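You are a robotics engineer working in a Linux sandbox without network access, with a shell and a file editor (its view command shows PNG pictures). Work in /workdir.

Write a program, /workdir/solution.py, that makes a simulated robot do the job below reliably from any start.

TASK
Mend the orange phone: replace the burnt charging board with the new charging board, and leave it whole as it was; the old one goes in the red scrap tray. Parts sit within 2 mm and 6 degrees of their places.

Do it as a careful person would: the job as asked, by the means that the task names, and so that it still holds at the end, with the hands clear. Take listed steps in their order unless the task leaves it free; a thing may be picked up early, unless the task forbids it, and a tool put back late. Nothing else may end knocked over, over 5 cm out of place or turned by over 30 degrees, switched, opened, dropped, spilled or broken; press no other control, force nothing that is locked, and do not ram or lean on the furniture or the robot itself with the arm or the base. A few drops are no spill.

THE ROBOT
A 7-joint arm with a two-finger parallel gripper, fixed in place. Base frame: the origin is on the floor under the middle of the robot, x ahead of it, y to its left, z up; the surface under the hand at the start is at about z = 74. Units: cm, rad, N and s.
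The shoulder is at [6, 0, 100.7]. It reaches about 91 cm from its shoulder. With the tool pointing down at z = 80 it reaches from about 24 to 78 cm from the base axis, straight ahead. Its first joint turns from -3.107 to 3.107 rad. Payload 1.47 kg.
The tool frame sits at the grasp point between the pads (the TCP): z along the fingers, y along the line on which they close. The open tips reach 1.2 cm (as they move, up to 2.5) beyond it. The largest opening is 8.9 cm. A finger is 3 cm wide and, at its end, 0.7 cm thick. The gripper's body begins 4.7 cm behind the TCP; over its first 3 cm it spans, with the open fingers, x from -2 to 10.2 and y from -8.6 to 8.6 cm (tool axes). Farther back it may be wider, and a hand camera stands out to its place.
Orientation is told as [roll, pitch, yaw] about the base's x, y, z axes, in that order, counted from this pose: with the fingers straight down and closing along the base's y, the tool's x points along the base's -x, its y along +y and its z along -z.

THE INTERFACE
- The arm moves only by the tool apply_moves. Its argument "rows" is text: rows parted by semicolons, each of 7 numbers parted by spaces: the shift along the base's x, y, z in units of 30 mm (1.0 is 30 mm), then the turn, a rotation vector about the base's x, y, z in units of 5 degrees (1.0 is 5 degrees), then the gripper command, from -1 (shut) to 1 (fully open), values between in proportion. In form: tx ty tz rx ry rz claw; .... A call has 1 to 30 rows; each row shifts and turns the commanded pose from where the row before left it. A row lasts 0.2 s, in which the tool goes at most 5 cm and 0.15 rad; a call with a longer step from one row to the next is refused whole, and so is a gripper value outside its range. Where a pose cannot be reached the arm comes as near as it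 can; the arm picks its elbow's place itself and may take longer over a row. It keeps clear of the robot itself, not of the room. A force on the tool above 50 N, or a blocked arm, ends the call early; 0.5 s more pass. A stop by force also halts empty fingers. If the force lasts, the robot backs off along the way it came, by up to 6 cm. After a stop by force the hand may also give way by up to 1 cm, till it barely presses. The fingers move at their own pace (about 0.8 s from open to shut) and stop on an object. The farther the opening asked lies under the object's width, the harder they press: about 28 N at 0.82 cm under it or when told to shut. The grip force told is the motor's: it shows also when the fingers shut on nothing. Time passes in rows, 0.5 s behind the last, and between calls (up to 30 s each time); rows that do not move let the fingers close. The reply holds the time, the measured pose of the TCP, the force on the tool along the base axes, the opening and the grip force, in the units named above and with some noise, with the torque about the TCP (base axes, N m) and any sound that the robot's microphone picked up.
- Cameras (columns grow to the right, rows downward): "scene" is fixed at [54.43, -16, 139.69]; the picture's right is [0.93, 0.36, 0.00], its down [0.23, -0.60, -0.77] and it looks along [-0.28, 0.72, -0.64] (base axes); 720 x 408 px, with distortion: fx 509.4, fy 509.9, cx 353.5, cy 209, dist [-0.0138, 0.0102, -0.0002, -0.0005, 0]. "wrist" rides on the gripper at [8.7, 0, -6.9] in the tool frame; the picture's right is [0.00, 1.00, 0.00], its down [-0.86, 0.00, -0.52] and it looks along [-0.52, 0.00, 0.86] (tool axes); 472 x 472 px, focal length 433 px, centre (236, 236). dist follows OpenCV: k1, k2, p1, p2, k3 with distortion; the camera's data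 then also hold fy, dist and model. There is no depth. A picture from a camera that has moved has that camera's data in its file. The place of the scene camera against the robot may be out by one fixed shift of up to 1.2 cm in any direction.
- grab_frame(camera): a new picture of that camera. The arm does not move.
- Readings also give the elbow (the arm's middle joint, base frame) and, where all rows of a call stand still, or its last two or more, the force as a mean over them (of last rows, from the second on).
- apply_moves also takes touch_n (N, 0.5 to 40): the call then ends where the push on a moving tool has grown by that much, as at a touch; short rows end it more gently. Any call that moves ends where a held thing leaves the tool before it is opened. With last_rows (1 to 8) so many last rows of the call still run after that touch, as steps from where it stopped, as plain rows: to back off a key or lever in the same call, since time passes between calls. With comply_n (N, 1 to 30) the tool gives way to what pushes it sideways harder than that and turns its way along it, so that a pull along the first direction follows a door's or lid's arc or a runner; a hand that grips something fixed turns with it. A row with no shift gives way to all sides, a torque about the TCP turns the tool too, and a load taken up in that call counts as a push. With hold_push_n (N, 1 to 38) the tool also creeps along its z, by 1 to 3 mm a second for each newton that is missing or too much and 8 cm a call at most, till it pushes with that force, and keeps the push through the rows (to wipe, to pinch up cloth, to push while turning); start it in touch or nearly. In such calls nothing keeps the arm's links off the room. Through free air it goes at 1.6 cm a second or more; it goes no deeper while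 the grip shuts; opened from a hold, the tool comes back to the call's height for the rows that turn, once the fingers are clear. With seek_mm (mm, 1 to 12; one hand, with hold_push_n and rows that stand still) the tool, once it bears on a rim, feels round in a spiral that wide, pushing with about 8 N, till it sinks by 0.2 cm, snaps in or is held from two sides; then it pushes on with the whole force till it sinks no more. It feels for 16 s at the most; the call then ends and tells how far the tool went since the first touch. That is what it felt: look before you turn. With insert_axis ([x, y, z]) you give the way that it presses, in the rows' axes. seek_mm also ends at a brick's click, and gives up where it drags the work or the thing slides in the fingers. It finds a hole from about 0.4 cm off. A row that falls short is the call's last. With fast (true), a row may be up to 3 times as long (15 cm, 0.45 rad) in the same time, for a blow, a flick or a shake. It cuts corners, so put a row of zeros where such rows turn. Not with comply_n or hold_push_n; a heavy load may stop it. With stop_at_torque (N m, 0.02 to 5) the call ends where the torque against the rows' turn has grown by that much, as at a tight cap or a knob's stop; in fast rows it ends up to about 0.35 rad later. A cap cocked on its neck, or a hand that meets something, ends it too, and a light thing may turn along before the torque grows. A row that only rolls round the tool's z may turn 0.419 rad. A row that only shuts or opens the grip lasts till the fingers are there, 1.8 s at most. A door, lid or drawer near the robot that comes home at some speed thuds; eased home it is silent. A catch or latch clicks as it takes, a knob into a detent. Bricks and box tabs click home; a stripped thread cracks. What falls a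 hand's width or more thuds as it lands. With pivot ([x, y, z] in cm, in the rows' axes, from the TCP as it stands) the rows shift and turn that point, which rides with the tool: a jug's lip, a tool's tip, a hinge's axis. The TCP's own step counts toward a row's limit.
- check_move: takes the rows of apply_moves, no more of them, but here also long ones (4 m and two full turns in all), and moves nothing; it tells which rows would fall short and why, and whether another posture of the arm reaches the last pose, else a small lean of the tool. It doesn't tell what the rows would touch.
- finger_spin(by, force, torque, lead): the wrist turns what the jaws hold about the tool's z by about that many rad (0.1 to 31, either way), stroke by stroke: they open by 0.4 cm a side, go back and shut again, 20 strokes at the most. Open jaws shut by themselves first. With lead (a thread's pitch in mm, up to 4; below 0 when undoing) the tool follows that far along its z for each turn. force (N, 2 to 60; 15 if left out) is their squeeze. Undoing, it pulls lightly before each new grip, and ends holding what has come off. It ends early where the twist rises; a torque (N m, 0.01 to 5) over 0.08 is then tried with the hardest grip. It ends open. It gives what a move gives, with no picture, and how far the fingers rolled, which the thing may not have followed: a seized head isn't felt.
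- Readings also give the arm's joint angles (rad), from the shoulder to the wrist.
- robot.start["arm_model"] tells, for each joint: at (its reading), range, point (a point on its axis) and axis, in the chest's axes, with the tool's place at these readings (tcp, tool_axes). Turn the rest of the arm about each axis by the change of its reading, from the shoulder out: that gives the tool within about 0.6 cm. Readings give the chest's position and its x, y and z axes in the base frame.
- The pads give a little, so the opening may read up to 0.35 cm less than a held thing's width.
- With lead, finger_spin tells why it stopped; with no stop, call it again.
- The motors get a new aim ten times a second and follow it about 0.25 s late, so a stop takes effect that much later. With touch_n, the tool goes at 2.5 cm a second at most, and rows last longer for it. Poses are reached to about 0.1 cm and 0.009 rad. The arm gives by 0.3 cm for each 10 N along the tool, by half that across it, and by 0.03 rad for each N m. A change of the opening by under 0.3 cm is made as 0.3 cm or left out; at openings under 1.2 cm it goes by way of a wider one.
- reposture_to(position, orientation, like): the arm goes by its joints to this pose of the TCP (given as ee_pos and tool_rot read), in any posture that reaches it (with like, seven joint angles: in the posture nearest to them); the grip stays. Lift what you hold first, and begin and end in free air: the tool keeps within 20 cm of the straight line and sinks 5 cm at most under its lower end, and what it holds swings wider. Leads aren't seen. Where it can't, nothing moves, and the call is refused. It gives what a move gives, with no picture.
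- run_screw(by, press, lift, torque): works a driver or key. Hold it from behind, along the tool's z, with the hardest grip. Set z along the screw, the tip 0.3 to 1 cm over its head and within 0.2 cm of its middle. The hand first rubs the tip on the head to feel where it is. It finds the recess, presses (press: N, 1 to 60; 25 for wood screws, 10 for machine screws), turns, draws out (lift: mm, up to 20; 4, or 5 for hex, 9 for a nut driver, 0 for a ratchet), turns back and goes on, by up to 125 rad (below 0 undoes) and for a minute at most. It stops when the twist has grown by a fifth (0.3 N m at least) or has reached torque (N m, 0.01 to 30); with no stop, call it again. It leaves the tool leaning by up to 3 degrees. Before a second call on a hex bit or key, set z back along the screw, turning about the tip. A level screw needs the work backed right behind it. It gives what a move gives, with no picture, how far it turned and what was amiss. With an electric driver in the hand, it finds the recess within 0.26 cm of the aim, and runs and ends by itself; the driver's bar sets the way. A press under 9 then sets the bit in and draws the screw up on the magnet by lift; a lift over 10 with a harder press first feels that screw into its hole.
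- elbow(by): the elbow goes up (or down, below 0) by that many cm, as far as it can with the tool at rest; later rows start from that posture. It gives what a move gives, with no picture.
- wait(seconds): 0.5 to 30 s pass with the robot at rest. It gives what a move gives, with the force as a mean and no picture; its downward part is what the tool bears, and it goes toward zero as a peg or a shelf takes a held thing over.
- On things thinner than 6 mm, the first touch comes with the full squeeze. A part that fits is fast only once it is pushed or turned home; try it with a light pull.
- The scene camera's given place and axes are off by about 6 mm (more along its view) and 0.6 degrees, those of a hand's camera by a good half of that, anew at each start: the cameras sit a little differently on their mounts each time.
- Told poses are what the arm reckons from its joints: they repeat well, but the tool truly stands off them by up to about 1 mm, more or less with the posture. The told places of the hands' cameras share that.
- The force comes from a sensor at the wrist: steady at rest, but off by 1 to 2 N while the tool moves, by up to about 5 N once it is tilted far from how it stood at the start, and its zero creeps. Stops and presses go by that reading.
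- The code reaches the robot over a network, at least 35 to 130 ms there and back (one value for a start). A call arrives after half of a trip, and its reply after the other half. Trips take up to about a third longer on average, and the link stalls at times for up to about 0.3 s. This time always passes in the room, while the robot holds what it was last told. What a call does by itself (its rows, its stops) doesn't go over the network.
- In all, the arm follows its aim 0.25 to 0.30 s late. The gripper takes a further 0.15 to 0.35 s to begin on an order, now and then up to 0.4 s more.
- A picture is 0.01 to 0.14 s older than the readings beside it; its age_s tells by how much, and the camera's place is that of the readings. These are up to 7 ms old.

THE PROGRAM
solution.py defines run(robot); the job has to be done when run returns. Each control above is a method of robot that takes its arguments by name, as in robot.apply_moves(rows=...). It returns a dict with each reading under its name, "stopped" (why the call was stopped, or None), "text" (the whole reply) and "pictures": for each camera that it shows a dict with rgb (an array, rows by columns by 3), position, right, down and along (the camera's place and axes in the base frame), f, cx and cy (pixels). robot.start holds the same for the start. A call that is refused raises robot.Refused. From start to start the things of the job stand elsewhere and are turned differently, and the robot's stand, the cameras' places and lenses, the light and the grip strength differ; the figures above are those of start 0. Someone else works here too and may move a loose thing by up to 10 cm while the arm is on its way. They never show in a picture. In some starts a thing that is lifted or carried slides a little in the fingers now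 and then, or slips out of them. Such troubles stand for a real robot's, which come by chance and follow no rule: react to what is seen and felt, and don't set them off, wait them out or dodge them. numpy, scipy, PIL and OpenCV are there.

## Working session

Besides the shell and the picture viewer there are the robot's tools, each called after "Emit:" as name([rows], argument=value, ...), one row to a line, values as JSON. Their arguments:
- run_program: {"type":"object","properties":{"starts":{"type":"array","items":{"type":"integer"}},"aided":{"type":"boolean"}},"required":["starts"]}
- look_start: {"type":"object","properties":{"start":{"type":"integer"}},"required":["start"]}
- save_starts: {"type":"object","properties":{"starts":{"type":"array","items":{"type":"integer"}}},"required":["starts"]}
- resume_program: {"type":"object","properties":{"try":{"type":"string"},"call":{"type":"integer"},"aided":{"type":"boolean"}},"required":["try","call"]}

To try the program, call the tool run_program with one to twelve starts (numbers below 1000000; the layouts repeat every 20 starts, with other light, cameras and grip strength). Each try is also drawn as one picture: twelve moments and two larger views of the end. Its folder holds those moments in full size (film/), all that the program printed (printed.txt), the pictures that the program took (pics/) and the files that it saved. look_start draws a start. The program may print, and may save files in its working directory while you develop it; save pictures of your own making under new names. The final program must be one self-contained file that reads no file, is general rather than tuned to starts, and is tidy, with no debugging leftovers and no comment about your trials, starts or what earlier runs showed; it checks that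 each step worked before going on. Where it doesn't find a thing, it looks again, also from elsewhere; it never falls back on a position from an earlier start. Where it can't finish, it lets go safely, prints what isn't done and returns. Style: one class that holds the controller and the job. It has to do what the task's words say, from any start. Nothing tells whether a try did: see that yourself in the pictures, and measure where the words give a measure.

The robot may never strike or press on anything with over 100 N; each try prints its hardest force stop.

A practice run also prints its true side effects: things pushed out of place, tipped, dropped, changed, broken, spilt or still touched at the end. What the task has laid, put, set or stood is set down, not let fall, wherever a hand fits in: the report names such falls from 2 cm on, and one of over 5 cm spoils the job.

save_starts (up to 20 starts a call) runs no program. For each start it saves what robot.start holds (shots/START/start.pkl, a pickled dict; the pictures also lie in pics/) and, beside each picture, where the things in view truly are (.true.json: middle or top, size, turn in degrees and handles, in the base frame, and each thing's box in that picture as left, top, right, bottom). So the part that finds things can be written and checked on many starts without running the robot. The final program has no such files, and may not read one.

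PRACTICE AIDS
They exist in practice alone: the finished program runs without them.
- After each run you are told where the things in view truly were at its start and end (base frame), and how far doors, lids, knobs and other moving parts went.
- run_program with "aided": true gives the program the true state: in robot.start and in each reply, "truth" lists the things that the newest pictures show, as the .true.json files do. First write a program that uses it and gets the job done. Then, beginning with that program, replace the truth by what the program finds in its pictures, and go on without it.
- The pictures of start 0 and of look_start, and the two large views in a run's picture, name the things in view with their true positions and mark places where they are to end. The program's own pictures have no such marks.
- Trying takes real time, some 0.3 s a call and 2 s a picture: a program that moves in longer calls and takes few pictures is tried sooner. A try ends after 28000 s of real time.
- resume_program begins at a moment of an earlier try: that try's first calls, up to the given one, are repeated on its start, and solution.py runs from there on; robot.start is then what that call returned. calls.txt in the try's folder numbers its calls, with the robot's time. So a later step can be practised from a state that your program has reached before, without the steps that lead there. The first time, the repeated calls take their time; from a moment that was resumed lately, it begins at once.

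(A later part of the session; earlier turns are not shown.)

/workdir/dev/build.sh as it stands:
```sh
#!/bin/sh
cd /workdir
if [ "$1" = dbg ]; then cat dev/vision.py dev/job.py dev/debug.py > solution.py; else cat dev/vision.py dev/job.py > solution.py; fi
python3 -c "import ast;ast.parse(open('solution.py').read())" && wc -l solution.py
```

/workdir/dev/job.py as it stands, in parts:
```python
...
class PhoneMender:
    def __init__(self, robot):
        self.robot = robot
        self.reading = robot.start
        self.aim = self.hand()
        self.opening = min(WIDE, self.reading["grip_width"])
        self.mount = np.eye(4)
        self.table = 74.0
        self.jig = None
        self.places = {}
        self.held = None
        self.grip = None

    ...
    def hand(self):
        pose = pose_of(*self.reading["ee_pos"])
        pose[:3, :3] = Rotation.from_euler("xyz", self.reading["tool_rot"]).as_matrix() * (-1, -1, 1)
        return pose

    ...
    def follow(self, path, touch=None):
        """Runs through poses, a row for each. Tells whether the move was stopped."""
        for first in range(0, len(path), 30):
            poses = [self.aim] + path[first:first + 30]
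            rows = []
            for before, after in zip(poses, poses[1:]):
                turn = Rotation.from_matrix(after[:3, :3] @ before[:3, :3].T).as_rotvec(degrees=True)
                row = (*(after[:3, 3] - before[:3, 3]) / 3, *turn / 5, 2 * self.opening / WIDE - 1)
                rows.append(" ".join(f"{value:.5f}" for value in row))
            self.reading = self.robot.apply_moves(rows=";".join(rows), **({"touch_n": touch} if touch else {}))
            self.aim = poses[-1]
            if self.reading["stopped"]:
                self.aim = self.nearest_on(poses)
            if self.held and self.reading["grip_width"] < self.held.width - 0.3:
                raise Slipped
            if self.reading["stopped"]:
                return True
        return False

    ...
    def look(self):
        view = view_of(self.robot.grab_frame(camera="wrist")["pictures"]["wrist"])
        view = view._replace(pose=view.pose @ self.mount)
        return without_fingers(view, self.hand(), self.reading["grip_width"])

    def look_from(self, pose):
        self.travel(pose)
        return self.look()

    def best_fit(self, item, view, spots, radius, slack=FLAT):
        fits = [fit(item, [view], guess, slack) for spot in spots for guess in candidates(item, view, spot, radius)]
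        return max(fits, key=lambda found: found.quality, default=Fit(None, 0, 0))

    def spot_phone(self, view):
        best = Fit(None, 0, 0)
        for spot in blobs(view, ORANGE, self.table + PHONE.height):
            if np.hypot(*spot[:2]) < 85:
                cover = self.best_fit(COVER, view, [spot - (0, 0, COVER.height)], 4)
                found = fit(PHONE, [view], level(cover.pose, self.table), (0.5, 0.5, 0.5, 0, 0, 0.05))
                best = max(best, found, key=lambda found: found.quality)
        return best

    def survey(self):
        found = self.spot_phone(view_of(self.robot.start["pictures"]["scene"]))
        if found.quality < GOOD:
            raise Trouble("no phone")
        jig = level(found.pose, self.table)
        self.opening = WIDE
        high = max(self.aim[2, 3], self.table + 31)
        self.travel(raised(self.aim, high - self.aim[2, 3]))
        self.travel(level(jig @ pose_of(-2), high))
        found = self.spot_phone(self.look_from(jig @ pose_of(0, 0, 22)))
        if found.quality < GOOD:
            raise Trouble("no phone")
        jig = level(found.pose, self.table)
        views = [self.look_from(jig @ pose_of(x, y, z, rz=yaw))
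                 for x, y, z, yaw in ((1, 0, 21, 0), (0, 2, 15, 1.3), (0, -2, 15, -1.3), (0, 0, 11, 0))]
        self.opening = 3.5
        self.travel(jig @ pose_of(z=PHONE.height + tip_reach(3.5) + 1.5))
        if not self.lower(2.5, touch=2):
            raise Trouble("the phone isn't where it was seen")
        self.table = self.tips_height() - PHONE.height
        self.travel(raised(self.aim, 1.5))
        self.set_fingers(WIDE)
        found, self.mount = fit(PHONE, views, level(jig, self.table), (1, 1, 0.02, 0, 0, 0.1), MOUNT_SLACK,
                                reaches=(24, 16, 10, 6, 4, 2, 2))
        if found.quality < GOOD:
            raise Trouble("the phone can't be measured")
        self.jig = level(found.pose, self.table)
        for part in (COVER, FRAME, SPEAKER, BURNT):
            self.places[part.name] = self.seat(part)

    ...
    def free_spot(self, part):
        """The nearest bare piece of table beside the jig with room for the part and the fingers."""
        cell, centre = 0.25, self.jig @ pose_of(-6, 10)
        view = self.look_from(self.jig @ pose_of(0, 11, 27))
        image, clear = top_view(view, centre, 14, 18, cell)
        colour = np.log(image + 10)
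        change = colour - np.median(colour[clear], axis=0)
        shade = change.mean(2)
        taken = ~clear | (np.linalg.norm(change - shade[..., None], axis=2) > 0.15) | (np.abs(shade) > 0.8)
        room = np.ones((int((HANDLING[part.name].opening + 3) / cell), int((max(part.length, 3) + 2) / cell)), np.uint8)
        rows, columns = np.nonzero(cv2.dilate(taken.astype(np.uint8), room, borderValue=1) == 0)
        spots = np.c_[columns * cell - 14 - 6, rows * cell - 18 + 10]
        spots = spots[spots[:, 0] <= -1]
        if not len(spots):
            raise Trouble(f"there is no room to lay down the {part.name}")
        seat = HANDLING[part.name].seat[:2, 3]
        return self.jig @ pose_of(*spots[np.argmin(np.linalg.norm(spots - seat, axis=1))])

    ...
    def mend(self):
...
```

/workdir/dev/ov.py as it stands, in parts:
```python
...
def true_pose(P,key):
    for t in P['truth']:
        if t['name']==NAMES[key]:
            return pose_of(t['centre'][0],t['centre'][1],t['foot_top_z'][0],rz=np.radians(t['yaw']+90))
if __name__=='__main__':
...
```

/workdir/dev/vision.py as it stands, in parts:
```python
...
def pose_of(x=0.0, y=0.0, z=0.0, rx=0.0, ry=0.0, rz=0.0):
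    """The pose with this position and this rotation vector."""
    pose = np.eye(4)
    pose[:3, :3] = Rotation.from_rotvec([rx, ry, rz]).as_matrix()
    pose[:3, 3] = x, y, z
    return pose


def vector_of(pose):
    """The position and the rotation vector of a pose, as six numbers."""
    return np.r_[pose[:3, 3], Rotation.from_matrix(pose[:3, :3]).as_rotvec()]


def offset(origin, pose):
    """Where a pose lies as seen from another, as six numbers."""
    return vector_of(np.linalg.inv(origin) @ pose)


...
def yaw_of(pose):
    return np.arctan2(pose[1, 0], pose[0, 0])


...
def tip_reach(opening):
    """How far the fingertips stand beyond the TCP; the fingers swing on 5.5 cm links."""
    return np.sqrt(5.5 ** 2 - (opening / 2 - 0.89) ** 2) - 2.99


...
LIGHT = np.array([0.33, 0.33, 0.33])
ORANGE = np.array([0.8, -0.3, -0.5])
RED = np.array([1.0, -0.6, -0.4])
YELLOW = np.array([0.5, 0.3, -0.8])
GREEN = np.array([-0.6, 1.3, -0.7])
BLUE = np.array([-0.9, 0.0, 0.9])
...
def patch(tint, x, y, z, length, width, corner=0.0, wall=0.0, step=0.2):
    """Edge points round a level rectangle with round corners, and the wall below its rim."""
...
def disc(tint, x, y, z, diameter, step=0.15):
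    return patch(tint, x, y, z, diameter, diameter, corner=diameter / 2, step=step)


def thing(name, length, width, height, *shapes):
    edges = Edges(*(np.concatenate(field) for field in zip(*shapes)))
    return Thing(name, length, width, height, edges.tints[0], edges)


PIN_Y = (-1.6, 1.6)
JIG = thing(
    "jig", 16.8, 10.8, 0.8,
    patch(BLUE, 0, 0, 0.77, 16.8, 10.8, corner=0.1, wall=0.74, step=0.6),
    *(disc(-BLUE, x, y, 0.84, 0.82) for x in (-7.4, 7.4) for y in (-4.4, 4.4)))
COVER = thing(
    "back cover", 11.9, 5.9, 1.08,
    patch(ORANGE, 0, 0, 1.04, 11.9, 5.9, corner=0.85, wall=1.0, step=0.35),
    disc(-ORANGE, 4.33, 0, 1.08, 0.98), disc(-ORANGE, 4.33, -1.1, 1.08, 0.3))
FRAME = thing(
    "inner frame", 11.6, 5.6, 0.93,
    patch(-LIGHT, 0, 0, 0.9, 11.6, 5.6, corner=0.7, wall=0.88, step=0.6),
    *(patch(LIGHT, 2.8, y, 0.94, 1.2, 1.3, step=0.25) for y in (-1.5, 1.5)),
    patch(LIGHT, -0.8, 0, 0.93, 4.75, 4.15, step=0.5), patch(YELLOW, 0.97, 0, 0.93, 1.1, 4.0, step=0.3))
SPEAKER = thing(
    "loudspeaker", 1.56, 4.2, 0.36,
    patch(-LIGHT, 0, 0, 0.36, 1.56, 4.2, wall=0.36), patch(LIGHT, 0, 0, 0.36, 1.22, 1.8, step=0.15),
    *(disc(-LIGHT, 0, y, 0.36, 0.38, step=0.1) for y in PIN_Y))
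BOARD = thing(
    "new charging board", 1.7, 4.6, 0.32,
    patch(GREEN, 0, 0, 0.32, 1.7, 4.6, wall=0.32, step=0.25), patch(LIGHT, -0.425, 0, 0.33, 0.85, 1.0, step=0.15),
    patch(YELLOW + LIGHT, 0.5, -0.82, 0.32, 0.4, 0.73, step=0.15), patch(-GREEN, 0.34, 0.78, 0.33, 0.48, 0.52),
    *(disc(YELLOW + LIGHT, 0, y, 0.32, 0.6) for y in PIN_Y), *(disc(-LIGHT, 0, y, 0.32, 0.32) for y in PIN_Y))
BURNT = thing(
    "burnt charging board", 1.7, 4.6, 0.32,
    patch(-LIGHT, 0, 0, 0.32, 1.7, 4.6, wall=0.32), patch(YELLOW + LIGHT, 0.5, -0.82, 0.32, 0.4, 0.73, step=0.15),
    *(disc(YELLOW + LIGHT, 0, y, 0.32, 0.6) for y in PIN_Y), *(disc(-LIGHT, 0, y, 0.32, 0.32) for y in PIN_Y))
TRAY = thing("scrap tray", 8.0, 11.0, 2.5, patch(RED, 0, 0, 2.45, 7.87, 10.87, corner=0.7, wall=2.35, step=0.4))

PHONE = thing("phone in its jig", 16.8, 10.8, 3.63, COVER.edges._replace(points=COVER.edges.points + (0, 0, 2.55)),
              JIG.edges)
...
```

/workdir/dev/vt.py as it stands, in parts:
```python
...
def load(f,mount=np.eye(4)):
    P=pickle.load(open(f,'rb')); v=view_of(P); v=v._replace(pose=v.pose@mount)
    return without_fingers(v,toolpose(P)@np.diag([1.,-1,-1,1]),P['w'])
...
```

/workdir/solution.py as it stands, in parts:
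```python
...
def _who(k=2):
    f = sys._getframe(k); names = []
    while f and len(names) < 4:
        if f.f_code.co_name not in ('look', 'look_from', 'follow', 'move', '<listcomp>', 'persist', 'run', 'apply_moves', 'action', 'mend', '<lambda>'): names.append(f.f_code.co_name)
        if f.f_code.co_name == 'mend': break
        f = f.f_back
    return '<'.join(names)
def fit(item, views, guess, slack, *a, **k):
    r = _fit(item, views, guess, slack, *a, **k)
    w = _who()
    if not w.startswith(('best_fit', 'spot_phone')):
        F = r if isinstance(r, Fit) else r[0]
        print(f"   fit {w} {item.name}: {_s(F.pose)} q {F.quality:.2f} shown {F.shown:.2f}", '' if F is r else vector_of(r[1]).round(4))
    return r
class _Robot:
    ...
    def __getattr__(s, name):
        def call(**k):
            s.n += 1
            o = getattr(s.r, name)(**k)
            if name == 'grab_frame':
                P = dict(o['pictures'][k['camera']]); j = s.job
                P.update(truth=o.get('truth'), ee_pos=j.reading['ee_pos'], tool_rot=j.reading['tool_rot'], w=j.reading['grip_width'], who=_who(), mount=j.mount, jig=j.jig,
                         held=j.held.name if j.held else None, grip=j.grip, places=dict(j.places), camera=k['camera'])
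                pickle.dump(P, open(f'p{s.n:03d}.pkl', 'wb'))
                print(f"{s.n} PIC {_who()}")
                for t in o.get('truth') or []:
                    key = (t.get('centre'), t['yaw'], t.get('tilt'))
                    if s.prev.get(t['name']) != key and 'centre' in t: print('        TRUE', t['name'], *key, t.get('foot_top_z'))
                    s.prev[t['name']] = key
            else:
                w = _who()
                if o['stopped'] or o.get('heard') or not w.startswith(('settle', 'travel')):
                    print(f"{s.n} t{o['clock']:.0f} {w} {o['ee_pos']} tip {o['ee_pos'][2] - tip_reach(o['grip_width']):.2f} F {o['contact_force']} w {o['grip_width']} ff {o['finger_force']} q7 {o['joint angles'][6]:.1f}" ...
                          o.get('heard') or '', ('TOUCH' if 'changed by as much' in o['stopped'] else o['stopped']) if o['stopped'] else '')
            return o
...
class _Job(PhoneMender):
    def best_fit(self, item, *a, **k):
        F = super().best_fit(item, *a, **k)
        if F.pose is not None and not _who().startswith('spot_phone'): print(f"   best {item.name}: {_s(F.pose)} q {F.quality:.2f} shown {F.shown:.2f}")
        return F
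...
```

```bash
cd /workdir && cp dev/vision.py dev/vision_v1.py && cp dev/job.py dev/job_v1.py && python3 - <<'E'
import re
s=open('dev/vision.py').read()
a=s.index('JIG = thing('); b=s.index('PHONE = thing(')
new='''JIG = thing(
    "jig", 16.9, 10.9, 0.8,
    patch(BLUE, 0, 0, 0.75, 16.9, 10.92, corner=0.1, wall=0.36, step=0.6),
    *(disc(-BLUE, x, y, 0.9, 0.82) for x in (-7.4, 7.4) for y in (-4.4, 4.4)))
COVER = thing(
    "back cover", 11.9, 5.9, 1.08,
    patch(ORANGE, 0, 0, 1.01, 11.86, 5.87, corner=0.84, wall=0.98, step=0.35),
    disc(-ORANGE, 4.3, 0, 1.08, 0.95), disc(-ORANGE, 4.3, -1.1, 1.08, 0.26))
FRAME = thing(
    "inner frame", 11.6, 5.6, 0.93,
    patch(-LIGHT, 0, 0, 0.85, 11.54, 5.55, corner=0.7, wall=0.84, step=0.6),
    *(patch(LIGHT, 2.82, y, 0.885, 1.22, 1.32, step=0.25) for y in (-1.51, 1.51)),
    patch(LIGHT, -0.8, 0, 0.87, 4.75, 4.15, step=0.5), patch(YELLOW, 0.96, 0, 0.87, 1.09, 4.0, step=0.3))
SPEAKER = thing(
    "loudspeaker", 1.6, 4.2, 0.36,
    patch(-LIGHT, 0, 0, 0.31, 1.61, 4.22, wall=0.27), patch(LIGHT, 0, 0, 0.35, 1.22, 1.82, step=0.15),
    *(disc(-LIGHT, 0, y, 0.35, 0.38, step=0.1) for y in PIN_Y))
BOARD_MARKS = (patch(YELLOW + LIGHT, 0.53, -0.82, 0.29, 0.41, 0.74, step=0.15),
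               *(disc(YELLOW + LIGHT, 0, y, 0.29, 0.59) for y in PIN_Y),
               *(disc(-LIGHT, 0, y, 0.29, 0.3) for y in PIN_Y))
BOARD = thing(
    "new charging board", 1.7, 4.6, 0.32,
    patch(GREEN, 0, 0, 0.29, 1.65, 4.59, wall=0.3, step=0.25), patch(LIGHT, -0.43, 0, 0.29, 0.86, 1.01, step=0.15),
    patch(-GREEN, 0.38, 0.78, 0.29, 0.5, 0.56), *BOARD_MARKS)
BURNT = thing("burnt charging board", 1.7, 4.6, 0.32, patch(-LIGHT, 0, 0, 0.29, 1.65, 4.59, wall=0.3), *BOARD_MARKS)
TRAY = thing("scrap tray", 8.0, 11.0, 2.5, patch(RED, 0, 0, 2.41, 7.97, 11.0, corner=0.8, wall=2.18, step=0.4))

'''
open('dev/vision.py','w').write(s[:a]+new+s[b:])
j=open('dev/job.py').read()
j=j.replace("((1, 0, 21, 0), (0, 2, 15, 1.3), (0, -2, 15, -1.3), (0, 0, 11, 0))","((4, 0, 20, 0), (0, 5, 15, 1.3), (0, -5, 15, -1.3), (-3, 0, 12, 0))")
j=j.replace("> 0.15) | (np.abs(shade) > 0.8)","> 0.25) | (np.hypot(*np.gradient(cv2.GaussianBlur(shade, (0, 0), 0.7))) > 0.09)")
open('dev/job.py','w').write(j)
E
cat > dev/debug.py <<'E'


# ======== practice harness
import pickle, sys, traceback, builtins
_log = open('log.txt', 'w')
_events = []
def _p(*a): builtins.print(*a, file=_log, flush=True)
def _ev(*a): _p('EVENT', *a); _events.append(' '.join(map(str, a)))
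def print(*a, **k): _ev('PRINT', *a)
_fit = fit
def _s(p):
    v = vector_of(p); return f"[{v[0]:.2f} {v[1]:.2f} {v[2]:.2f}] yaw {np.degrees(yaw_of(p)):.1f} tilt {np.degrees(np.arccos(np.clip(p[2,2],-1,1))):.1f}"
def _who(k=2):
    f = sys._getframe(k); names = []
    while f and len(names) < 5:
        if f.f_code.co_name not in ('look', 'look_from', 'follow', 'move', '<listcomp>', '<genexpr>', 'persist', 'run', 'apply_moves', 'action', 'mend', '<lambda>', 'call'): names.append(f.f_code.co_name)
        if f.f_code.co_name == 'mend': break
        f = f.f_back
    return '<'.join(names)
def fit(item, views, guess, slack, *a, **k):
    r = _fit(item, views, guess, slack, *a, **k)
    w = _who()
    if not w.startswith(('best_fit', 'spot_phone')):
        F = r if isinstance(r, Fit) else r[0]
        _p(f"   fit {w} {item.name}: {_s(F.pose)} q {F.quality:.2f} shown {F.shown:.2f}", '' if F is r else vector_of(r[1]).round(4))
    return r
class _Robot:
    def __init__(s, r): s.r = r; s.start = r.start; s.Refused = r.Refused; s.n = 0; s.job = None; s.prev = {}; s.inhand = None; s.last = r.start
    def watch(s, o):
        j = s.job
        for t in o.get('truth') or []:
            if 'centre' not in t: continue
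            key = (t['centre'], t['yaw'], t.get('tilt'))
            old = s.prev.get(t['name'])
            if old != key:
                _p('        TRUE', t['name'], *key, t.get('foot_top_z'))
                held = j.held.name if j.held else 'nothing'
                if old and np.linalg.norm(np.subtract(old[0], key[0])) > 0.45 and held not in t['name'] and t['name'] not in s.touched and 'battery' not in t['name']:
                    _ev(s.n, 'MOVED', t['name'], old, '->', key)
                s.touched.discard(t['name'])
            s.prev[t['name']] = key
            if j.held and j.held.name in t['name']:
                rel = offset(j.hand(), pose_of(*t['centre'], rz=np.radians(t['yaw'])))
                rel = np.r_[rel[:3], t.get('tilt') or 0]
                if s.inhand is not None and (np.abs(rel - s.inhand) > (0.22, 0.25, 0.22, 3)).any(): _ev(s.n, 'SLID', t['name'], s.inhand.round(2), rel.round(2))
                s.inhand = rel
    touched = set()
    def __getattr__(s, name):
        def call(**k):
            s.n += 1; j = s.job
            if j.held: s.touched.add(('orange ' if 'cover' in j.held.name else '') + j.held.name)
            else: s.inhand = None
            o = getattr(s.r, name)(**k)
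            if name == 'grab_frame':
                P = dict(o['pictures'][k['camera']])
                P.update(truth=o.get('truth'), ee_pos=j.reading['ee_pos'], tool_rot=j.reading['tool_rot'], w=j.reading['grip_width'], who=_who(), mount=j.mount, jig=j.jig,
                         held=j.held.name if j.held else None, grip=j.grip, places=dict(j.places), camera=k['camera'], table=j.table)
                pickle.dump(P, open(f'p{s.n:03d}.pkl', 'wb'))
                _p(f"{s.n} PIC {_who()}")
                s.watch(o)
            else:
                w = _who(); s.last = o
                if o['stopped'] or o.get('heard') or not w.startswith('settle'):
                    _p(f"{s.n} t{o['clock']:.0f} {w} {o['ee_pos']} tip {o['ee_pos'][2] - tip_reach(o['grip_width']):.2f} F {o['contact_force']} w {o['grip_width']} ff {o['finger_force']} q7 {o['joint angles'][6]:.1f}",
                          o.get('heard') or '', ('TOUCH' if 'changed by as much' in o['stopped'] else o['stopped']) if o['stopped'] else '')
                if o['stopped'] and 'changed by as much' not in o['stopped']: _ev(s.n, 'STOP', w, j.held and j.held.name, o['ee_pos'], o['stopped'][:40])
                if o.get('heard') and not any(x in str(o['heard']) for x in ('pop', 'snap')): _ev(s.n, 'HEARD', o['heard'])
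            return o
        return call
class _Job(PhoneMender):
    def best_fit(self, item, *a, **k):
        F = super().best_fit(item, *a, **k)
        if F.pose is not None and not _who().startswith('spot_phone'): _p(f"   best {item.name}: {_s(F.pose)} q {F.quality:.2f} shown {F.shown:.2f}")
        return F
def run(robot):
    r = _Robot(robot); r.job = _Job(r)
    try: r.job.mend()
    except Exception as e: traceback.print_exc(file=_log); _ev('EXC', repr(e))
    _log.flush()
    builtins.print('\n'.join(e[:170] for e in _events[:12]))
    builtins.print('END calls', r.n, 'clock', r.last['clock'])
E
dev/build.sh dbg
```

```text
809 solution.py
```

Emit:
run_program(starts=[6,8,9,10,11,12,13,14], aided=true)

```text
start 6: the program ran to its end; ended at 277 s after 224 calls; force stops 0; side effects: none; picture: runs/019_start6/film.png
truly, at the start (base frame, cm): new charging board middle [44.4, -6.9, 75.3], turned -1.0 degrees; inner frame middle [47.0, 9.0, 77.0], turned -90.0 degrees; orange back cover middle [47.0, 9.0, 77.1], turned -90.0 degrees; mend scrap top [51.5, 36.0, 74.4], turned -87.0 degrees; red scrap tray middle [51.5, 36.0, 75.2], turned -87.0 degrees; phone leaflet middle [65.1, 1.0, 87.3], turned -91.0 degrees
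truly, at the end (base frame, cm): inner frame middle [47.0, 9.0, 77.0], turned -90.0 degrees; orange back cover middle [46.8, 9.1, 78.0], turned -87.0 degrees; burnt charging board middle [51.7, 36.0, 74.6], turned 93.0 degrees; mend scrap top [51.5, 36.0, 74.4], turned -87.0 degrees; phone leaflet middle [65.1, 1.0, 87.3], turned -91.0 degrees; ribbed parts rest middle [44.3, -12.9, 74.5], turned -91.0 degrees; red scrap tray middle [51.5, 36.0, 75.2], turned -87.0 degrees
189 SLID orange back cover [-0.02 -0.06 -1.76  0.  ] [-0.09 -0.04 -2.25  0.  ]
END calls 224 clock 276.9

start 8: the program ran to its end; ended at 294 s after 224 calls; force stops 0; side effects: none; picture: runs/019_start8/film.png
truly, at the start (base frame, cm): new charging board middle [46.7, 14.7, 75.3], turned 59.0 degrees; orange back cover middle [41.0, 32.5, 77.1], turned -45.0 degrees; mend scrap top [25.1, 54.8, 74.4], turned -42.0 degrees; phone leaflet middle [59.9, 44.4, 87.3], turned -51.0 degrees; ribbed parts rest middle [51.9, 11.6, 74.5], turned -31.0 degrees; red scrap tray middle [25.1, 54.8, 75.2], turned -42.0 degrees
truly, at the end (base frame, cm): inner frame middle [41.0, 32.5, 77.0], turned -45.0 degrees; orange back cover middle [41.0, 32.5, 77.1], turned -45.0 degrees; burnt charging board middle [25.1, 54.8, 74.6], turned 138.0 degrees; mend scrap top [25.1, 54.8, 74.4], turned -42.0 degrees; phone leaflet middle [59.9, 44.4, 87.3], turned -51.0 degrees; ribbed parts rest middle [51.9, 11.6, 74.5], turned -31.0 degrees; red scrap tray middle [25.1, 54.8, 75.2], turned -42.0 degrees

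END calls 224 clock 293.9

start 9: the program ran to its end; ended at 276 s after 214 calls; force stops 0; side effects: none; picture: runs/019_start9/film.png
truly, at the start (base frame, cm): new charging board middle [45.2, 37.8, 75.3], turned 64.0 degrees; orange back cover middle [33.9, 46.7, 77.1], turned -45.0 degrees; mend scrap top [18.0, 68.9, 74.4], turned -42.0 degrees; ribbed parts rest middle [50.6, 35.2, 74.5], turned -26.0 degrees
truly, at the end (base frame, cm): inner frame middle [33.9, 46.7, 77.0], turned -45.0 degrees; orange back cover middle [33.9, 46.7, 77.1], turned -45.0 degrees; burnt charging board middle [17.9, 68.9, 74.6], turned 138.0 degrees; mend scrap top [18.0, 68.9, 74.4], turned -42.0 degrees; ribbed parts rest middle [50.6, 35.2, 74.5], turned -26.0 degrees; phone leaflet middle [46.3, 67.1, 87.3], turned -50.0 degrees; red scrap tray middle [18.0, 68.9, 75.2], turned -42.0 degrees

END calls 214 clock 275.8

start 10: the program ran to its end; ended at 299 s after 223 calls; force stops 0; side effects: none; picture: runs/019_start10/film.png
truly, at the start (base frame, cm): new charging board middle [35.4, 25.6, 75.3], turned 30.0 degrees; inner frame middle [33.9, 39.6, 77.0], turned -45.0 degrees; orange back cover middle [33.9, 39.6, 77.1], turned -45.0 degrees; mend scrap top [18.0, 61.9, 74.4], turned -42.0 degrees; phone leaflet middle [49.8, 57.1, 87.3], turned -44.0 degrees; ribbed parts rest middle [38.4, 20.4, 74.5], turned -60.0 degrees
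truly, at the end (base frame, cm): inner frame middle [33.9, 39.6, 77.0], turned -45.0 degrees; orange back cover middle [33.9, 39.6, 77.1], turned -45.0 degrees; ribbed parts rest middle [38.4, 20.4, 74.5], turned -60.0 degrees; phone leaflet middle [49.8, 57.1, 87.3], turned -44.0 degrees

END calls 223 clock 298.9

start 11: the program ran to its end; ended at 279 s after 216 calls; force stops 0; side effects: none; picture: runs/019_start11/film.png
truly, at the start (base frame, cm): new charging board middle [48.0, 24.2, 75.3], turned 61.0 degrees; orange back cover middle [41.0, 32.5, 77.1], turned -45.0 degrees; mend scrap top [25.1, 54.8, 74.4], turned -42.0 degrees; red scrap tray middle [25.1, 54.8, 75.2], turned -42.0 degrees; phone leaflet middle [54.9, 53.3, 87.3], turned -47.0 degrees
truly, at the end (base frame, cm): inner frame middle [41.0, 32.5, 77.0], turned -45.0 degrees; orange back cover middle [41.0, 32.5, 77.1], turned -45.0 degrees; ribbed parts rest middle [53.3, 21.3, 74.5], turned -29.0 degrees; phone leaflet middle [54.9, 53.3, 87.3], turned -47.0 degrees

END calls 216 clock 279.1

start 12: the program ran to its end; ended at 269 s after 203 calls; force stops 0; side effects: none; picture: runs/019_start12/film.png
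truly, at the start (base frame, cm): new charging board middle [40.5, -10.6, 75.3], turned -3.0 degrees; orange back cover middle [47.0, 4.0, 77.1], turned -90.0 degrees; mend scrap top [51.5, 31.0, 74.4], turned -87.0 degrees; red scrap tray middle [51.5, 31.0, 75.2], turned -87.0 degrees
truly, at the end (base frame, cm): inner frame middle [47.0, 4.0, 77.0], turned -90.0 degrees; orange back cover middle [47.0, 4.0, 77.1], turned -90.0 degrees; burnt charging board middle [51.5, 31.1, 74.6], turned 93.0 degrees; mend scrap top [51.5, 31.0, 74.4], turned -87.0 degrees; phone leaflet middle [66.9, -3.6, 87.3], turned -86.0 degrees; ribbed parts rest middle [40.2, -16.6, 74.5], turned -93.0 degrees; red scrap tray middle [51.5, 31.0, 75.2], turned -87.0 degrees

END calls 203 clock 268.6

start 13: the program ran to its end; ended at 288 s after 225 calls; force stops 0; side effects: none; picture: runs/019_start13/film.png
truly, at the start (base frame, cm): new charging board middle [34.0, 33.0, 75.3], turned 69.0 degrees; orange back cover middle [30.4, 43.1, 77.1], turned -45.0 degrees; mend scrap top [14.5, 65.4, 74.4], turned -42.0 degrees; ribbed parts rest middle [39.7, 30.8, 74.5], turned -21.0 degrees
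truly, at the end (base frame, cm): inner frame middle [30.4, 43.1, 77.0], turned -45.0 degrees; orange back cover middle [30.4, 43.1, 77.1], turned -45.0 degrees; burnt charging board middle [14.3, 65.4, 74.6], turned 138.0 degrees; mend scrap top [14.5, 65.5, 74.4], turned -42.0 degrees; ribbed parts rest middle [39.7, 30.8, 74.5], turned -21.0 degrees; phone leaflet middle [48.9, 60.0, 87.3], turned -45.0 degrees; red scrap tray middle [14.5, 65.5, 75.2], turned -42.0 degrees

END calls 225 clock 287.6

start 14: the program ran to its end; ended at 204 s after 129 calls; force stops 0; side effects: mend scrap was pushed out of place; picture: runs/019_start14/film.png
truly, at the start (base frame, cm): new charging board middle [43.3, 30.8, 75.3], turned 57.0 degrees; orange back cover middle [33.9, 39.6, 77.1], turned -45.0 degrees; mend scrap top [18.0, 61.9, 74.4], turned -42.0 degrees; red scrap tray middle [18.0, 61.9, 75.2], turned -42.0 degrees; phone leaflet middle [46.5, 58.2, 87.3], turned -48.0 degrees; ribbed parts rest middle [48.4, 27.6, 74.5], turned -33.0 degrees
truly, at the end (base frame, cm): new charging board middle [43.3, 30.8, 75.3], turned 57.0 degrees; loudspeaker middle [25.7, 31.5, 74.2], turned -45.0 degrees; orange back cover middle [25.1, 47.0, 74.5], turned -45.0 degrees; burnt charging board middle [14.1, 68.6, 74.6], turned 121.0 degrees; mend scrap top [13.2, 69.8, 74.4], turned -45.0 degrees; red scrap tray middle [13.2, 69.8, 75.2], turned -45.0 degrees; phone leaflet middle [46.5, 58.2, 87.3], turned -48.0 degrees
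83 STOP travel<scrap burnt charging board [18.29, 61.67, 80.46] stopped in row 25: the held thing left t
97 MOVED burnt charging board ([18.9, 60.9, 74.6], 123.0, 0) -> ([18.4, 62.2, 74.6], 123.0, 0)
97 MOVED red scrap tray ([18.0, 61.9, 75.2], -42.0, 0) -> ([17.5, 63.3, 75.2], -43.0, 0)
100 MOVED burnt charging board ([18.4, 62.2, 74.6], 123.0, 0) -> ([17.8, 62.5, 74.6], 122.0, 0)
100 MOVED red scrap tray ([17.5, 63.3, 75.2], -43.0, 0) -> ([17.0, 63.5, 75.2], -43.0, 0)
106 MOVED burnt charging board ([17.8, 62.5, 74.6], 122.0, 0) -> ([16.4, 64.9, 74.6], 122.0, 0)
106 MOVED red scrap tray ([17.0, 63.5, 75.2], -43.0, 0) -> ([15.5, 66.0, 75.2], -43.0, 0)
119 MOVED burnt charging board ([16.3, 64.9, 74.6], 122.0, 0) -> ([15.3, 66.8, 74.6], 122.0, 0)
119 MOVED red scrap tray ([15.5, 65.9, 75.2], -43.0, 0) -> ([14.4, 68.0, 75.2], -43.0, 0)
128 MOVED burnt charging board ([15.2, 66.7, 74.6], 122.0, 0) -> ([14.2, 68.6, 74.6], 121.0, 0)
128 MOVED red scrap tray ([14.4, 67.8, 75.2], -44.0, 0) -> ([13.4, 69.9, 75.2], -45.0, 0)
EXC Trouble("the burnt charging board can't be gripped")
END calls 129 clock 203.6
```

```bash
cd /workdir && awk '$1>=176 || f {f=1; print}' runs/019_start6/log.txt | sed -n '/^17[6-9] \|^18[0-9] /,$p' | head -90; echo; grep -n -B12 -A12 'EVENT 83' runs/019_start14/log.txt
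```

```text
176 PIC measure<locate<clip_on
        TRUE white battery [46.2, 9.0, 77.2] -90.0 0 [76.9, 77.5]
        TRUE inner frame [47.0, 9.0, 77.0] -90.0 0 [76.6, 77.5]
   fit measure<locate<clip_on inner frame: [46.95 9.05 76.49] yaw 0.1 tilt 0.0 q 0.97 shown 1.00 
   fit measure<locate<clip_on inner frame: [46.98 9.05 76.54] yaw 0.1 tilt 0.0 q 0.97 shown 1.00 
177 t232 travel<measure<locate<pick<clip_on [46.17, 20.56, 82.6] tip 81.39 F [-0.4, -0.4, 0.0] w 8.88 ff 0.2 q7 0.6  
178 PIC measure<locate<pick<clip_on
   fit measure<locate<pick<clip_on back cover: [46.08 20.47 73.98] yaw -0.1 tilt 0.0 q 1.00 shown 1.00 
   fit measure<locate<pick<clip_on back cover: [46.08 20.47 73.99] yaw -0.1 tilt 0.0 q 1.00 shown 1.00 
179 t233 travel<settle<pick<clip_on [46.06, 20.52, 77.47] tip 75.76 F [0.1, -0.5, 0.5] w 7.49 ff 0.0 q7 0.6  
180 PIC pick<clip_on
   fit pick<clip_on back cover: [46.08 20.50 73.98] yaw -0.1 tilt 0.0 q 0.99 shown 1.00 
181 t236 lower<pick<clip_on [46.12, 20.44, 76.29] tip 74.58 F [-0.3, -0.4, 0.4] w 7.49 ff 0.0 q7 0.6  
182 t238 set_fingers<pick<clip_on [46.12, 20.44, 76.3] tip 74.20 F [-0.3, -0.4, 0.5] w 5.93 ff 24.7 q7 0.6  
183 PIC check_grip<pick<clip_on
   fit check_grip<pick<clip_on back cover: [46.07 20.44 73.98] yaw 0.1 tilt 0.0 q 1.00 shown 0.66 
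184 t241 lift<pick<clip_on [46.12, 20.46, 80.46] tip 78.36 F [-0.1, -0.5, 0.1] w 5.93 ff 24.6 q7 0.6  
185 PIC check_grip<pick<clip_on
        TRUE orange back cover [46.1, 20.4, 78.7] -90.0 0 [78.1, 79.2]
   fit check_grip<pick<clip_on back cover: [46.07 20.46 78.14] yaw 0.1 tilt 0.1 q 1.00 shown 0.65 
186 t242 travel<clip_on [46.12, 20.46, 80.56] tip 78.46 F [-0.2, -0.5, 0.0] w 5.93 ff 23.9 q7 0.6  
187 t244 travel<clip_on [47.11, 9.06, 80.56] tip 78.46 F [-0.3, -0.4, 0.1] w 5.93 ff 24.1 q7 0.3  
188 t245 travel<clip_on [47.09, 9.04, 80.25] tip 78.15 F [-0.2, -0.4, 0.2] w 5.93 ff 24.3 q7 0.3  
189 PIC check_grip<clip_on
        TRUE orange back cover [47.0, 9.0, 78.0] -90.0 0 [77.5, 78.6]
EVENT 189 SLID orange back cover [-0.02 -0.06 -1.76  0.  ] [-0.09 -0.04 -2.25  0.  ]
   fit check_grip<clip_on back cover: [47.20 9.14 77.92] yaw -0.8 tilt 0.1 q 0.42 shown 0.64 
190 t246 travel<settle<clip_on [46.96, 8.88, 80.23] tip 78.13 F [-0.3, -0.4, 0.2] w 5.93 ff 24.4 q7 0.3  
195 t251 lower<clip_on [46.91, 8.95, 80.2] tip 78.10 F [-0.5, -0.3, 0.8] w 5.93 ff 24.5 q7 0.3  TOUCH
196 t252 clip_on [46.92, 8.89, 80.2] tip 78.10 F [0.3, 0.4, 2.5] w 5.93 ff 24.5 q7 0.3  
197 t253 clip_on [46.91, 8.88, 80.19] tip 78.09 F [-2.4, -0.4, 7.9] w 5.93 ff 25.0 q7 0.3  
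198 t253 clip_on [46.91, 8.88, 80.19] tip 78.09 F [-1.9, -1.5, 9.3] w 5.93 ff 24.4 q7 0.3  
199 t254 clip_on [46.91, 8.88, 80.19] tip 78.09 F [-2.7, -0.6, 13.2] w 5.93 ff 25.0 q7 0.3  
200 t255 clip_on [46.91, 8.87, 80.19] tip 78.09 F [-0.7, -0.4, 14.3] w 5.93 ff 24.5 q7 0.3  
201 t256 clip_on [46.91, 8.87, 80.19] tip 78.09 F [-1.6, 0.7, 18.1] w 5.93 ff 24.4 q7 0.3  
202 t257 clip_on [46.9, 8.87, 80.15] tip 78.05 F [-1.5, -0.1, 19.3] w 5.93 ff 24.3 q7 0.3  
203 t258 clip_on [46.9, 8.86, 80.11] tip 78.01 F [-2.8, -0.4, 22.0] w 5.93 ff 25.2 q7 0.2  
204 t258 clip_on [46.91, 8.85, 80.09] tip 77.99 F [-0.8, -0.1, 22.2] w 5.95 ff 24.9 q7 0.2  
205 t259 clip_on [46.91, 8.85, 79.93] tip 77.83 F [-0.1, -1.4, 23.5] w 5.95 ff 24.8 q7 0.3  
206 t260 clip_on [46.93, 8.87, 79.75] tip 77.65 F [-1.2, 0.3, 23.6] w 5.95 ff 25.2 q7 0.2  
207 t261 clip_on [46.94, 8.88, 79.75] tip 77.65 F [0.8, 0.1, 23.2] w 5.95 ff 24.5 q7 0.3  
208 t262 clip_on [47.02, 8.88, 79.14] tip 77.05 F [5.7, 1.0, 14.1] w 6.0 ff 25.2 q7 0.2  
209 t262 clip_on [46.99, 8.9, 78.96] tip 76.87 F [0.9, 1.5, 16.1] w 6.0 ff 25.2 q7 0.3  
210 t263 clip_on [46.99, 8.91, 78.94] tip 76.85 F [-1.4, 0.1, 19.3] w 6.0 ff 24.9 q7 0.3  
211 t264 clip_on [47.0, 8.9, 78.89] tip 76.80 F [-0.4, -0.7, 19.8] w 6.0 ff 24.9 q7 0.3  
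212 t265 clip_on [47.0, 8.9, 78.89] tip 76.80 F [-1.0, 0.2, 22.9] w 6.0 ff 25.1 q7 0.3  
213 t266 clip_on [47.02, 8.9, 78.72] tip 76.63 F [-1.3, -0.5, 23.4] w 6.0 ff 26.1 q7 0.3  
214 t267 clip_on [47.01, 8.89, 78.66] tip 76.57 F [-0.3, -1.1, 23.7] w 6.0 ff 25.2 q7 0.3  
215 t267 clip_on [47.02, 8.89, 78.63] tip 76.54 F [-1.9, 0.8, 26.6] w 6.0 ff 25.1 q7 0.3  
216 t268 clip_on [46.79, 8.86, 80.01] tip 77.92 F [-0.2, -0.5, -0.1] w 6.0 ff 24.6 q7 0.3  
217 t270 set_fingers<release<clip_on [46.86, 8.97, 80.12] tip 78.41 F [-0.2, -0.5, 0.2] w 7.49 ff 0.1 q7 0.3  
218 t270 release<clip_on [46.94, 8.89, 81.06] tip 79.35 F [-0.3, -0.6, 0.0] w 7.49 ff 0.1 q7 0.2  
219 t272 travel<measure<locate<clip_on [47.05, 9.06, 85.16] tip 83.95 F [-0.2, -0.4, 0.2] w 8.88 ff 0.1 q7 0.2  
220 PIC measure<locate<clip_on
        TRUE orange back cover [46.8, 9.1, 78.0] -87.0 0 [77.5, 78.5]
   fit measure<locate<clip_on back cover: [47.25 9.13 77.48] yaw 2.8 tilt 0.0 q 0.52 shown 1.00 
221 t274 travel<measure<locate<clip_on [45.99, 9.05, 86.17] tip 84.96 F [-0.1, -0.7, 0.1] w 8.88 ff 0.1 q7 0.9  
222 PIC measure<locate<clip_on
223 t277 travel<measure<locate<clip_on [46.02, 9.02, 86.15] tip 84.94 F [-0.2, -0.5, 0.2] w 8.88 ff 0.0 q7 -0.5  
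224 PIC measure<locate<clip_on
   fit measure<locate<clip_on back cover: [46.79 9.10 77.49] yaw 2.8 tilt 0.2 q 1.00 shown 1.00 

113-76 PIC pick<scrap
114-   fit pick<scrap burnt charging board: [30.66 36.29 76.63] yaw 43.1 tilt 0.0 q 0.53 shown 1.00 
115-77 t111 lower<pick<scrap [30.67, 36.25, 78.96] tip 76.76 F [-0.3, 0.2, 0.0] w 5.4 ff 0.0 q7 0.3  
116-79 t113 set_fingers<pick<scrap [30.61, 36.24, 78.98] tip 76.65 F [-0.9, 1.2, 1.8] w 4.6 ff 22.3 q7 0.3  
117-80 PIC check_grip<pick<scrap
118-        TRUE burnt charging board [30.7, 36.3, 76.8] -46.0 0 [76.7, 77.0]
119-   fit check_grip<pick<scrap burnt charging board: [30.67 36.23 76.63] yaw 43.4 tilt 0.0 q 0.46 shown 0.84 
120-81 t115 lift<pick<scrap [30.72, 36.19, 80.47] tip 78.14 F [0.2, 0.0, -0.3] w 4.6 ff 22.6 q7 0.3  
121-82 PIC check_grip<pick<scrap
122-        TRUE burnt charging board [30.8, 36.3, 78.3] -46.0 0 [78.1, 78.5]
123-   fit check_grip<pick<scrap burnt charging board: [30.75 36.19 78.12] yaw 43.3 tilt 0.0 q 0.73 shown 0.84 
124-83 t121 travel<scrap [18.29, 61.67, 80.46] tip 78.03 F [0.3, 0.4, 0.2] w 3.68 ff 0.1 q7 -2.3  stopped in row 25: the held thing left the tool; the commanded pose is now the measured one
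125:EVENT 83 STOP travel<scrap burnt charging board [18.29, 61.67, 80.46] stopped in row 25: the held thing left t
126-84 t122 set_fingers<release<scrap [18.31, 61.64, 80.47] tip 78.27 F [-0.1, 0.4, 0.1] w 5.4 ff 0.0 q7 -2.3  
127-85 t123 release<scrap [18.27, 61.69, 81.47] tip 79.27 F [-0.1, 0.5, -0.1] w 5.4 ff 0.1 q7 -2.3  
128-86 t124 travel<measure<locate<scrap [18.21, 61.77, 84.02] tip 82.81 F [0.0, 0.2, 0.2] w 8.88 ff 0.1 q7 -2.3  
129-87 PIC measure<locate<scrap
130-        TRUE burnt charging board [18.9, 60.9, 74.6] 123.0 0 [74.4, 74.7]
131-   fit measure<locate<scrap scrap tray: [17.99 61.91 73.97] yaw -132.6 tilt 0.0 q 0.83 shown 1.00 
132-   fit measure<locate<scrap scrap tray: [17.99 61.91 73.97] yaw -132.6 tilt 0.0 q 0.83 shown 1.00 
133-88 t125 travel<measure<locate<pick<scrap [18.45, 61.59, 81.9] tip 80.69 F [0.0, 0.2, 0.3] w 8.88 ff 0.1 q7 -2.3  
134-89 PIC measure<locate<pick<scrap
135-   fit measure<locate<pick<scrap burnt charging board: [18.41 61.76 73.90] yaw -141.3 tilt 0.0 q 0.18 shown 1.00 
136-   fit measure<locate<pick<scrap burnt charging board: [18.45 61.86 73.98] yaw -147.1 tilt 0.0 q 0.28 shown 1.00 
137-90 t131 travel<sightings<locate<pick<scrap [19.98, 63.04, 93.06] tip 91.85 F [0.0, -0.1, -0.2] w 8.88 ff 0.0 q7 0.6  
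```

```bash
cd /workdir && grep -n -B3 -A8 'left the tool' runs/018_start0/printed.txt | cut -c1-220 | head -30; for r in runs/018_* runs/019_*; do f=$r/log.txt; [ -f $f ] || f=$r/printed.txt; echo $r pins $(grep -c 'lower<put_on_pins' $f) snaps $(grep snap $f | sed 's/.*F \[[^,]*, [^,]*, \([^]]*\)\].*/\1/' | tr '\n' ' ') ff $(grep 'set_fingers<pick' $f | sed 's/.* ff \([^ ]*\).*/\1/' | tr '\n' ' ') board $(grep 'TRUE new' $f | head -2 | cut -c32-55 | tr '\n' ' '); done; python3 - <<'E'
import pickle
for k in range(20):
    S=pickle.load(open(f'shots/{k}/start.pkl','rb'))
    print(k,S['ee_pos'],S['tool_rot'],S['joint angles'][6])
print([j['range'] for j in S['arm_model']['joints']] if 'joints' in S['arm_model'] else S['arm_model'])
E
```

```text
95-86 PIC check_grip<pick<scrap
96-        TRUE burnt charging board [37.7, 36.4, 78.2] -45.0 0 [78.0, 78.4]
97-   fit check_grip<pick<scrap burnt charging board: [37.64 36.35 78.09] yaw 44.1 tilt 0.0 q 0.69 shown 0.83 
98:87 t123 travel<scrap [25.64, 60.66, 80.43] tip 78.00 F [0.3, 0.1, -0.1] w 3.68 ff 0.0 q7 -2.2  stopped in row 24: the held thing left the tool; the commanded pose is now the measured one
99-88 t124 set_fingers<release<scrap [25.62, 60.65, 80.43] tip 78.23 F [0.2, -0.1, 0.2] w 5.41 ff 0.1 q7 -2.2  
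100-89 t125 release<scrap [25.62, 60.62, 81.42] tip 79.22 F [0.4, 0.3, 0.2] w 5.41 ff 0.0 q7 -2.2  
101-91 PIC measure<locate<scrap
102-        TRUE burnt charging board [25.2, 60.2, 74.6] 81.0 0 [74.4, 74.7]
103-   fit measure<locate<scrap scrap tray: [25.03 61.84 74.12] yaw 47.5 tilt 0.0 q 0.99 shown 1.00 
104-   fit measure<locate<scrap scrap tray: [25.05 61.91 74.03] yaw 47.5 tilt 0.0 q 0.83 shown 1.00 
105-93 PIC measure<locate<pick<scrap
106-   fit measure<locate<pick<scrap burnt charging board: [25.64 60.80 73.96] yaw -143.4 tilt 0.0 q 0.14 shown 1.00 
runs/018_start0 pins 0 snaps ff 24.3 24.3 22.8 23.0 board [54.0, 29.5, 75.3] 39.0
runs/018_start1 pins 6 snaps 12.6 21.7 ff 25.7 24.1 22.4 22.4 21.9 22.8 23.7 24.0 board [44.1, -5.6, 75.3] 19.0 [44.2, -5.6, 75.3] 19.0
runs/018_start2 pins 4 snaps 17.6 14.5 ff 22.6 23.8 21.6 21.8 22.1 21.8 21.9 23.1 23.4 board [38.3, 26.9, 75.3] 14.0 [38.4, 26.9, 75.3] 14.0
runs/018_start3 pins 4 snaps 18.6 14.8 ff 25.6 24.8 22.9 22.7 26.4 22.8 23.0 22.4 24.6 board [33.0, 26.8, 75.3] 54.0 [32.9, 26.7, 75.3] 54.0
runs/018_start4 pins 4 snaps 14.9 22.9 ff 24.5 24.5 22.5 22.7 22.7 22.0 24.1 23.6 board [34.3, 23.6, 75.3] 28.0 [34.2, 23.6, 75.3] 28.0
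runs/018_start5 pins 4 snaps 11.2 20.0 ff 26.1 24.6 22.1 22.8 22.9 22.9 23.6 24.1 board [46.3, 22.3, 75.3] 43.0 [46.4, 22.3, 78.3] 43.0
runs/019_start10 pins 6 snaps 15.7 20.6 ff 23.5 24.8 22.8 22.7 22.9 22.7 23.1 24.0 board [35.4, 25.6, 75.3] 30.0 [35.3, 25.6, 75.3] 30.0
runs/019_start11 pins 6 snaps 21.5 14.8 ff 25.1 24.7 22.7 22.9 22.9 22.8 22.8 23.6 board [48.0, 24.2, 75.3] 61.0 [48.0, 24.2, 75.3] 60.0
runs/019_start12 pins 4 snaps 18.1 13.3 ff 25.0 24.6 22.7 22.7 22.5 22.5 22.9 24.6 board [40.5, -10.6, 75.3] -3. [40.5, -10.6, 75.3] -3.
runs/019_start13 pins 4 snaps 21.2 15.8 ff 24.4 24.2 22.9 22.8 22.6 22.5 23.6 24.1 board [34.0, 33.0, 75.3] 69.0 [34.1, 33.0, 75.3] 69.0
runs/019_start14 pins 0 snaps ff 24.3 24.4 22.2 22.3 board [43.3, 30.8, 75.3] 57.0
runs/019_start6 pins 6 snaps 17.0 ff 24.1 24.4 22.8 22.5 22.5 23.2 23.3 24.7 board [44.4, -6.9, 75.3] -1.0 [44.5, -6.9, 75.3] -2.0
runs/019_start8 pins 6 snaps 23.0 17.8 ff 24.1 24.4 22.9 23.1 22.7 22.7 23.4 25.0 board [46.7, 14.7, 75.3] 59.0 [46.7, 14.7, 78.2] 59.0
runs/019_start9 pins 4 snaps 22.6 22.7 ff 24.8 24.5 23.0 23.1 22.3 23.0 23.8 24.5 board [45.2, 37.8, 75.3] 64.0 [45.3, 37.9, 75.3] 64.0
0 [31.17, 34.4, 99.96] [0.0, 0.0, 0.0] -2.204
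1 [43.05, -13.38, 107.68] [0.0, 0.002, 0.0] 2.717
2 [4.23, 49.69, 108.26] [0.0, 0.0, 0.0] -1.534
3 [31.64, 36.51, 108.68] [0.0, 0.0, 0.0] -2.185
4 [45.11, 10.21, 101.45] [0.0, 0.0, 0.0] -2.464
5 [42.57, 32.24, 102.09] [0.0, 0.0, 0.0] -2.417
6 [42.46, 23.83, 105.41] [0.0, -0.002, 0.002] -2.55
7 [38.76, 13.54, 104.22] [0.0, 0.0, 0.0] -2.395
8 [46.04, 27.07, 102.16] [0.0, 0.0, 0.002] -2.548
9 [42.46, 18.34, 104.6] [-0.002, 0.0, 0.0] -2.466
10 [41.51, 33.5, 104.29] [0.0, 0.0, 0.0] -2.386
11 [21.26, 32.5, 104.34] [-0.002, 0.0, 0.002] -2.014
12 [43.29, 31.23, 102.99] [0.0, 0.0, 0.002] -2.445
13 [44.6, 12.36, 100.23] [0.0, 0.0, 0.0] -2.428
14 [18.63, 44.36, 101.55] [-0.002, 0.0, 0.0] -1.848
15 [17.34, 31.77, 99.85] [0.0, 0.0, 0.0] -1.913
16 [39.12, 1.28, 108.41] [0.0, 0.002, 0.0] -2.69
17 [42.46, 31.09, 98.82] [-0.002, 0.0, 0.002] -2.436
18 [-5.85, 51.54, 101.77] [0.0, 0.002, 0.0] -1.342
19 [42.96, 28.08, 105.35] [0.0, 0.002, 0.002] -2.494
{'at': [0.6449, -0.05096, 0.00419, 1.84935, 0.00087, 1.34513, -2.4939], 'range': [[-3.05433, 3.05433], [-2.02458, 2.05949], [-3.05433, 3.05433], [-0.05236, 3.15905], [-3.05433, 3.05433], [-1.65806, 3.10669], [-3.05433, 3.05433]], 'point': [[6.0, 0.0, 0.0], [6.0, 0.0, 0.0], [4.81, -0.9, 29.26], [8.98, 2.27, 29.53], [36.96, 23.5, 29.35], [36.96, 23.5, 29.35], [42.99, 28.09, 19.64]], 'axis': [[0.0, 0.0, 1.0], [-0.6012, 0.7991, 0.0], [-0.0407, -0.0306, 0.9987], [-0.6045, 0.7966, -0.0002], [0.7761, 0.5889, -0.2256], [-0.6044, 0.7967, 0.0006], [-0.0019, -0.0007, -1.0]], 'slides': [False, False, False, False, False, False, False], 'tcp': [42.96, 28.08, 4.66], 'tool_axes': [[-1.0, -0.0012, 0.0019], [-0.0012, 1.0, -0.0007], [-0.0019, -0.0007, -1.0]]}
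```

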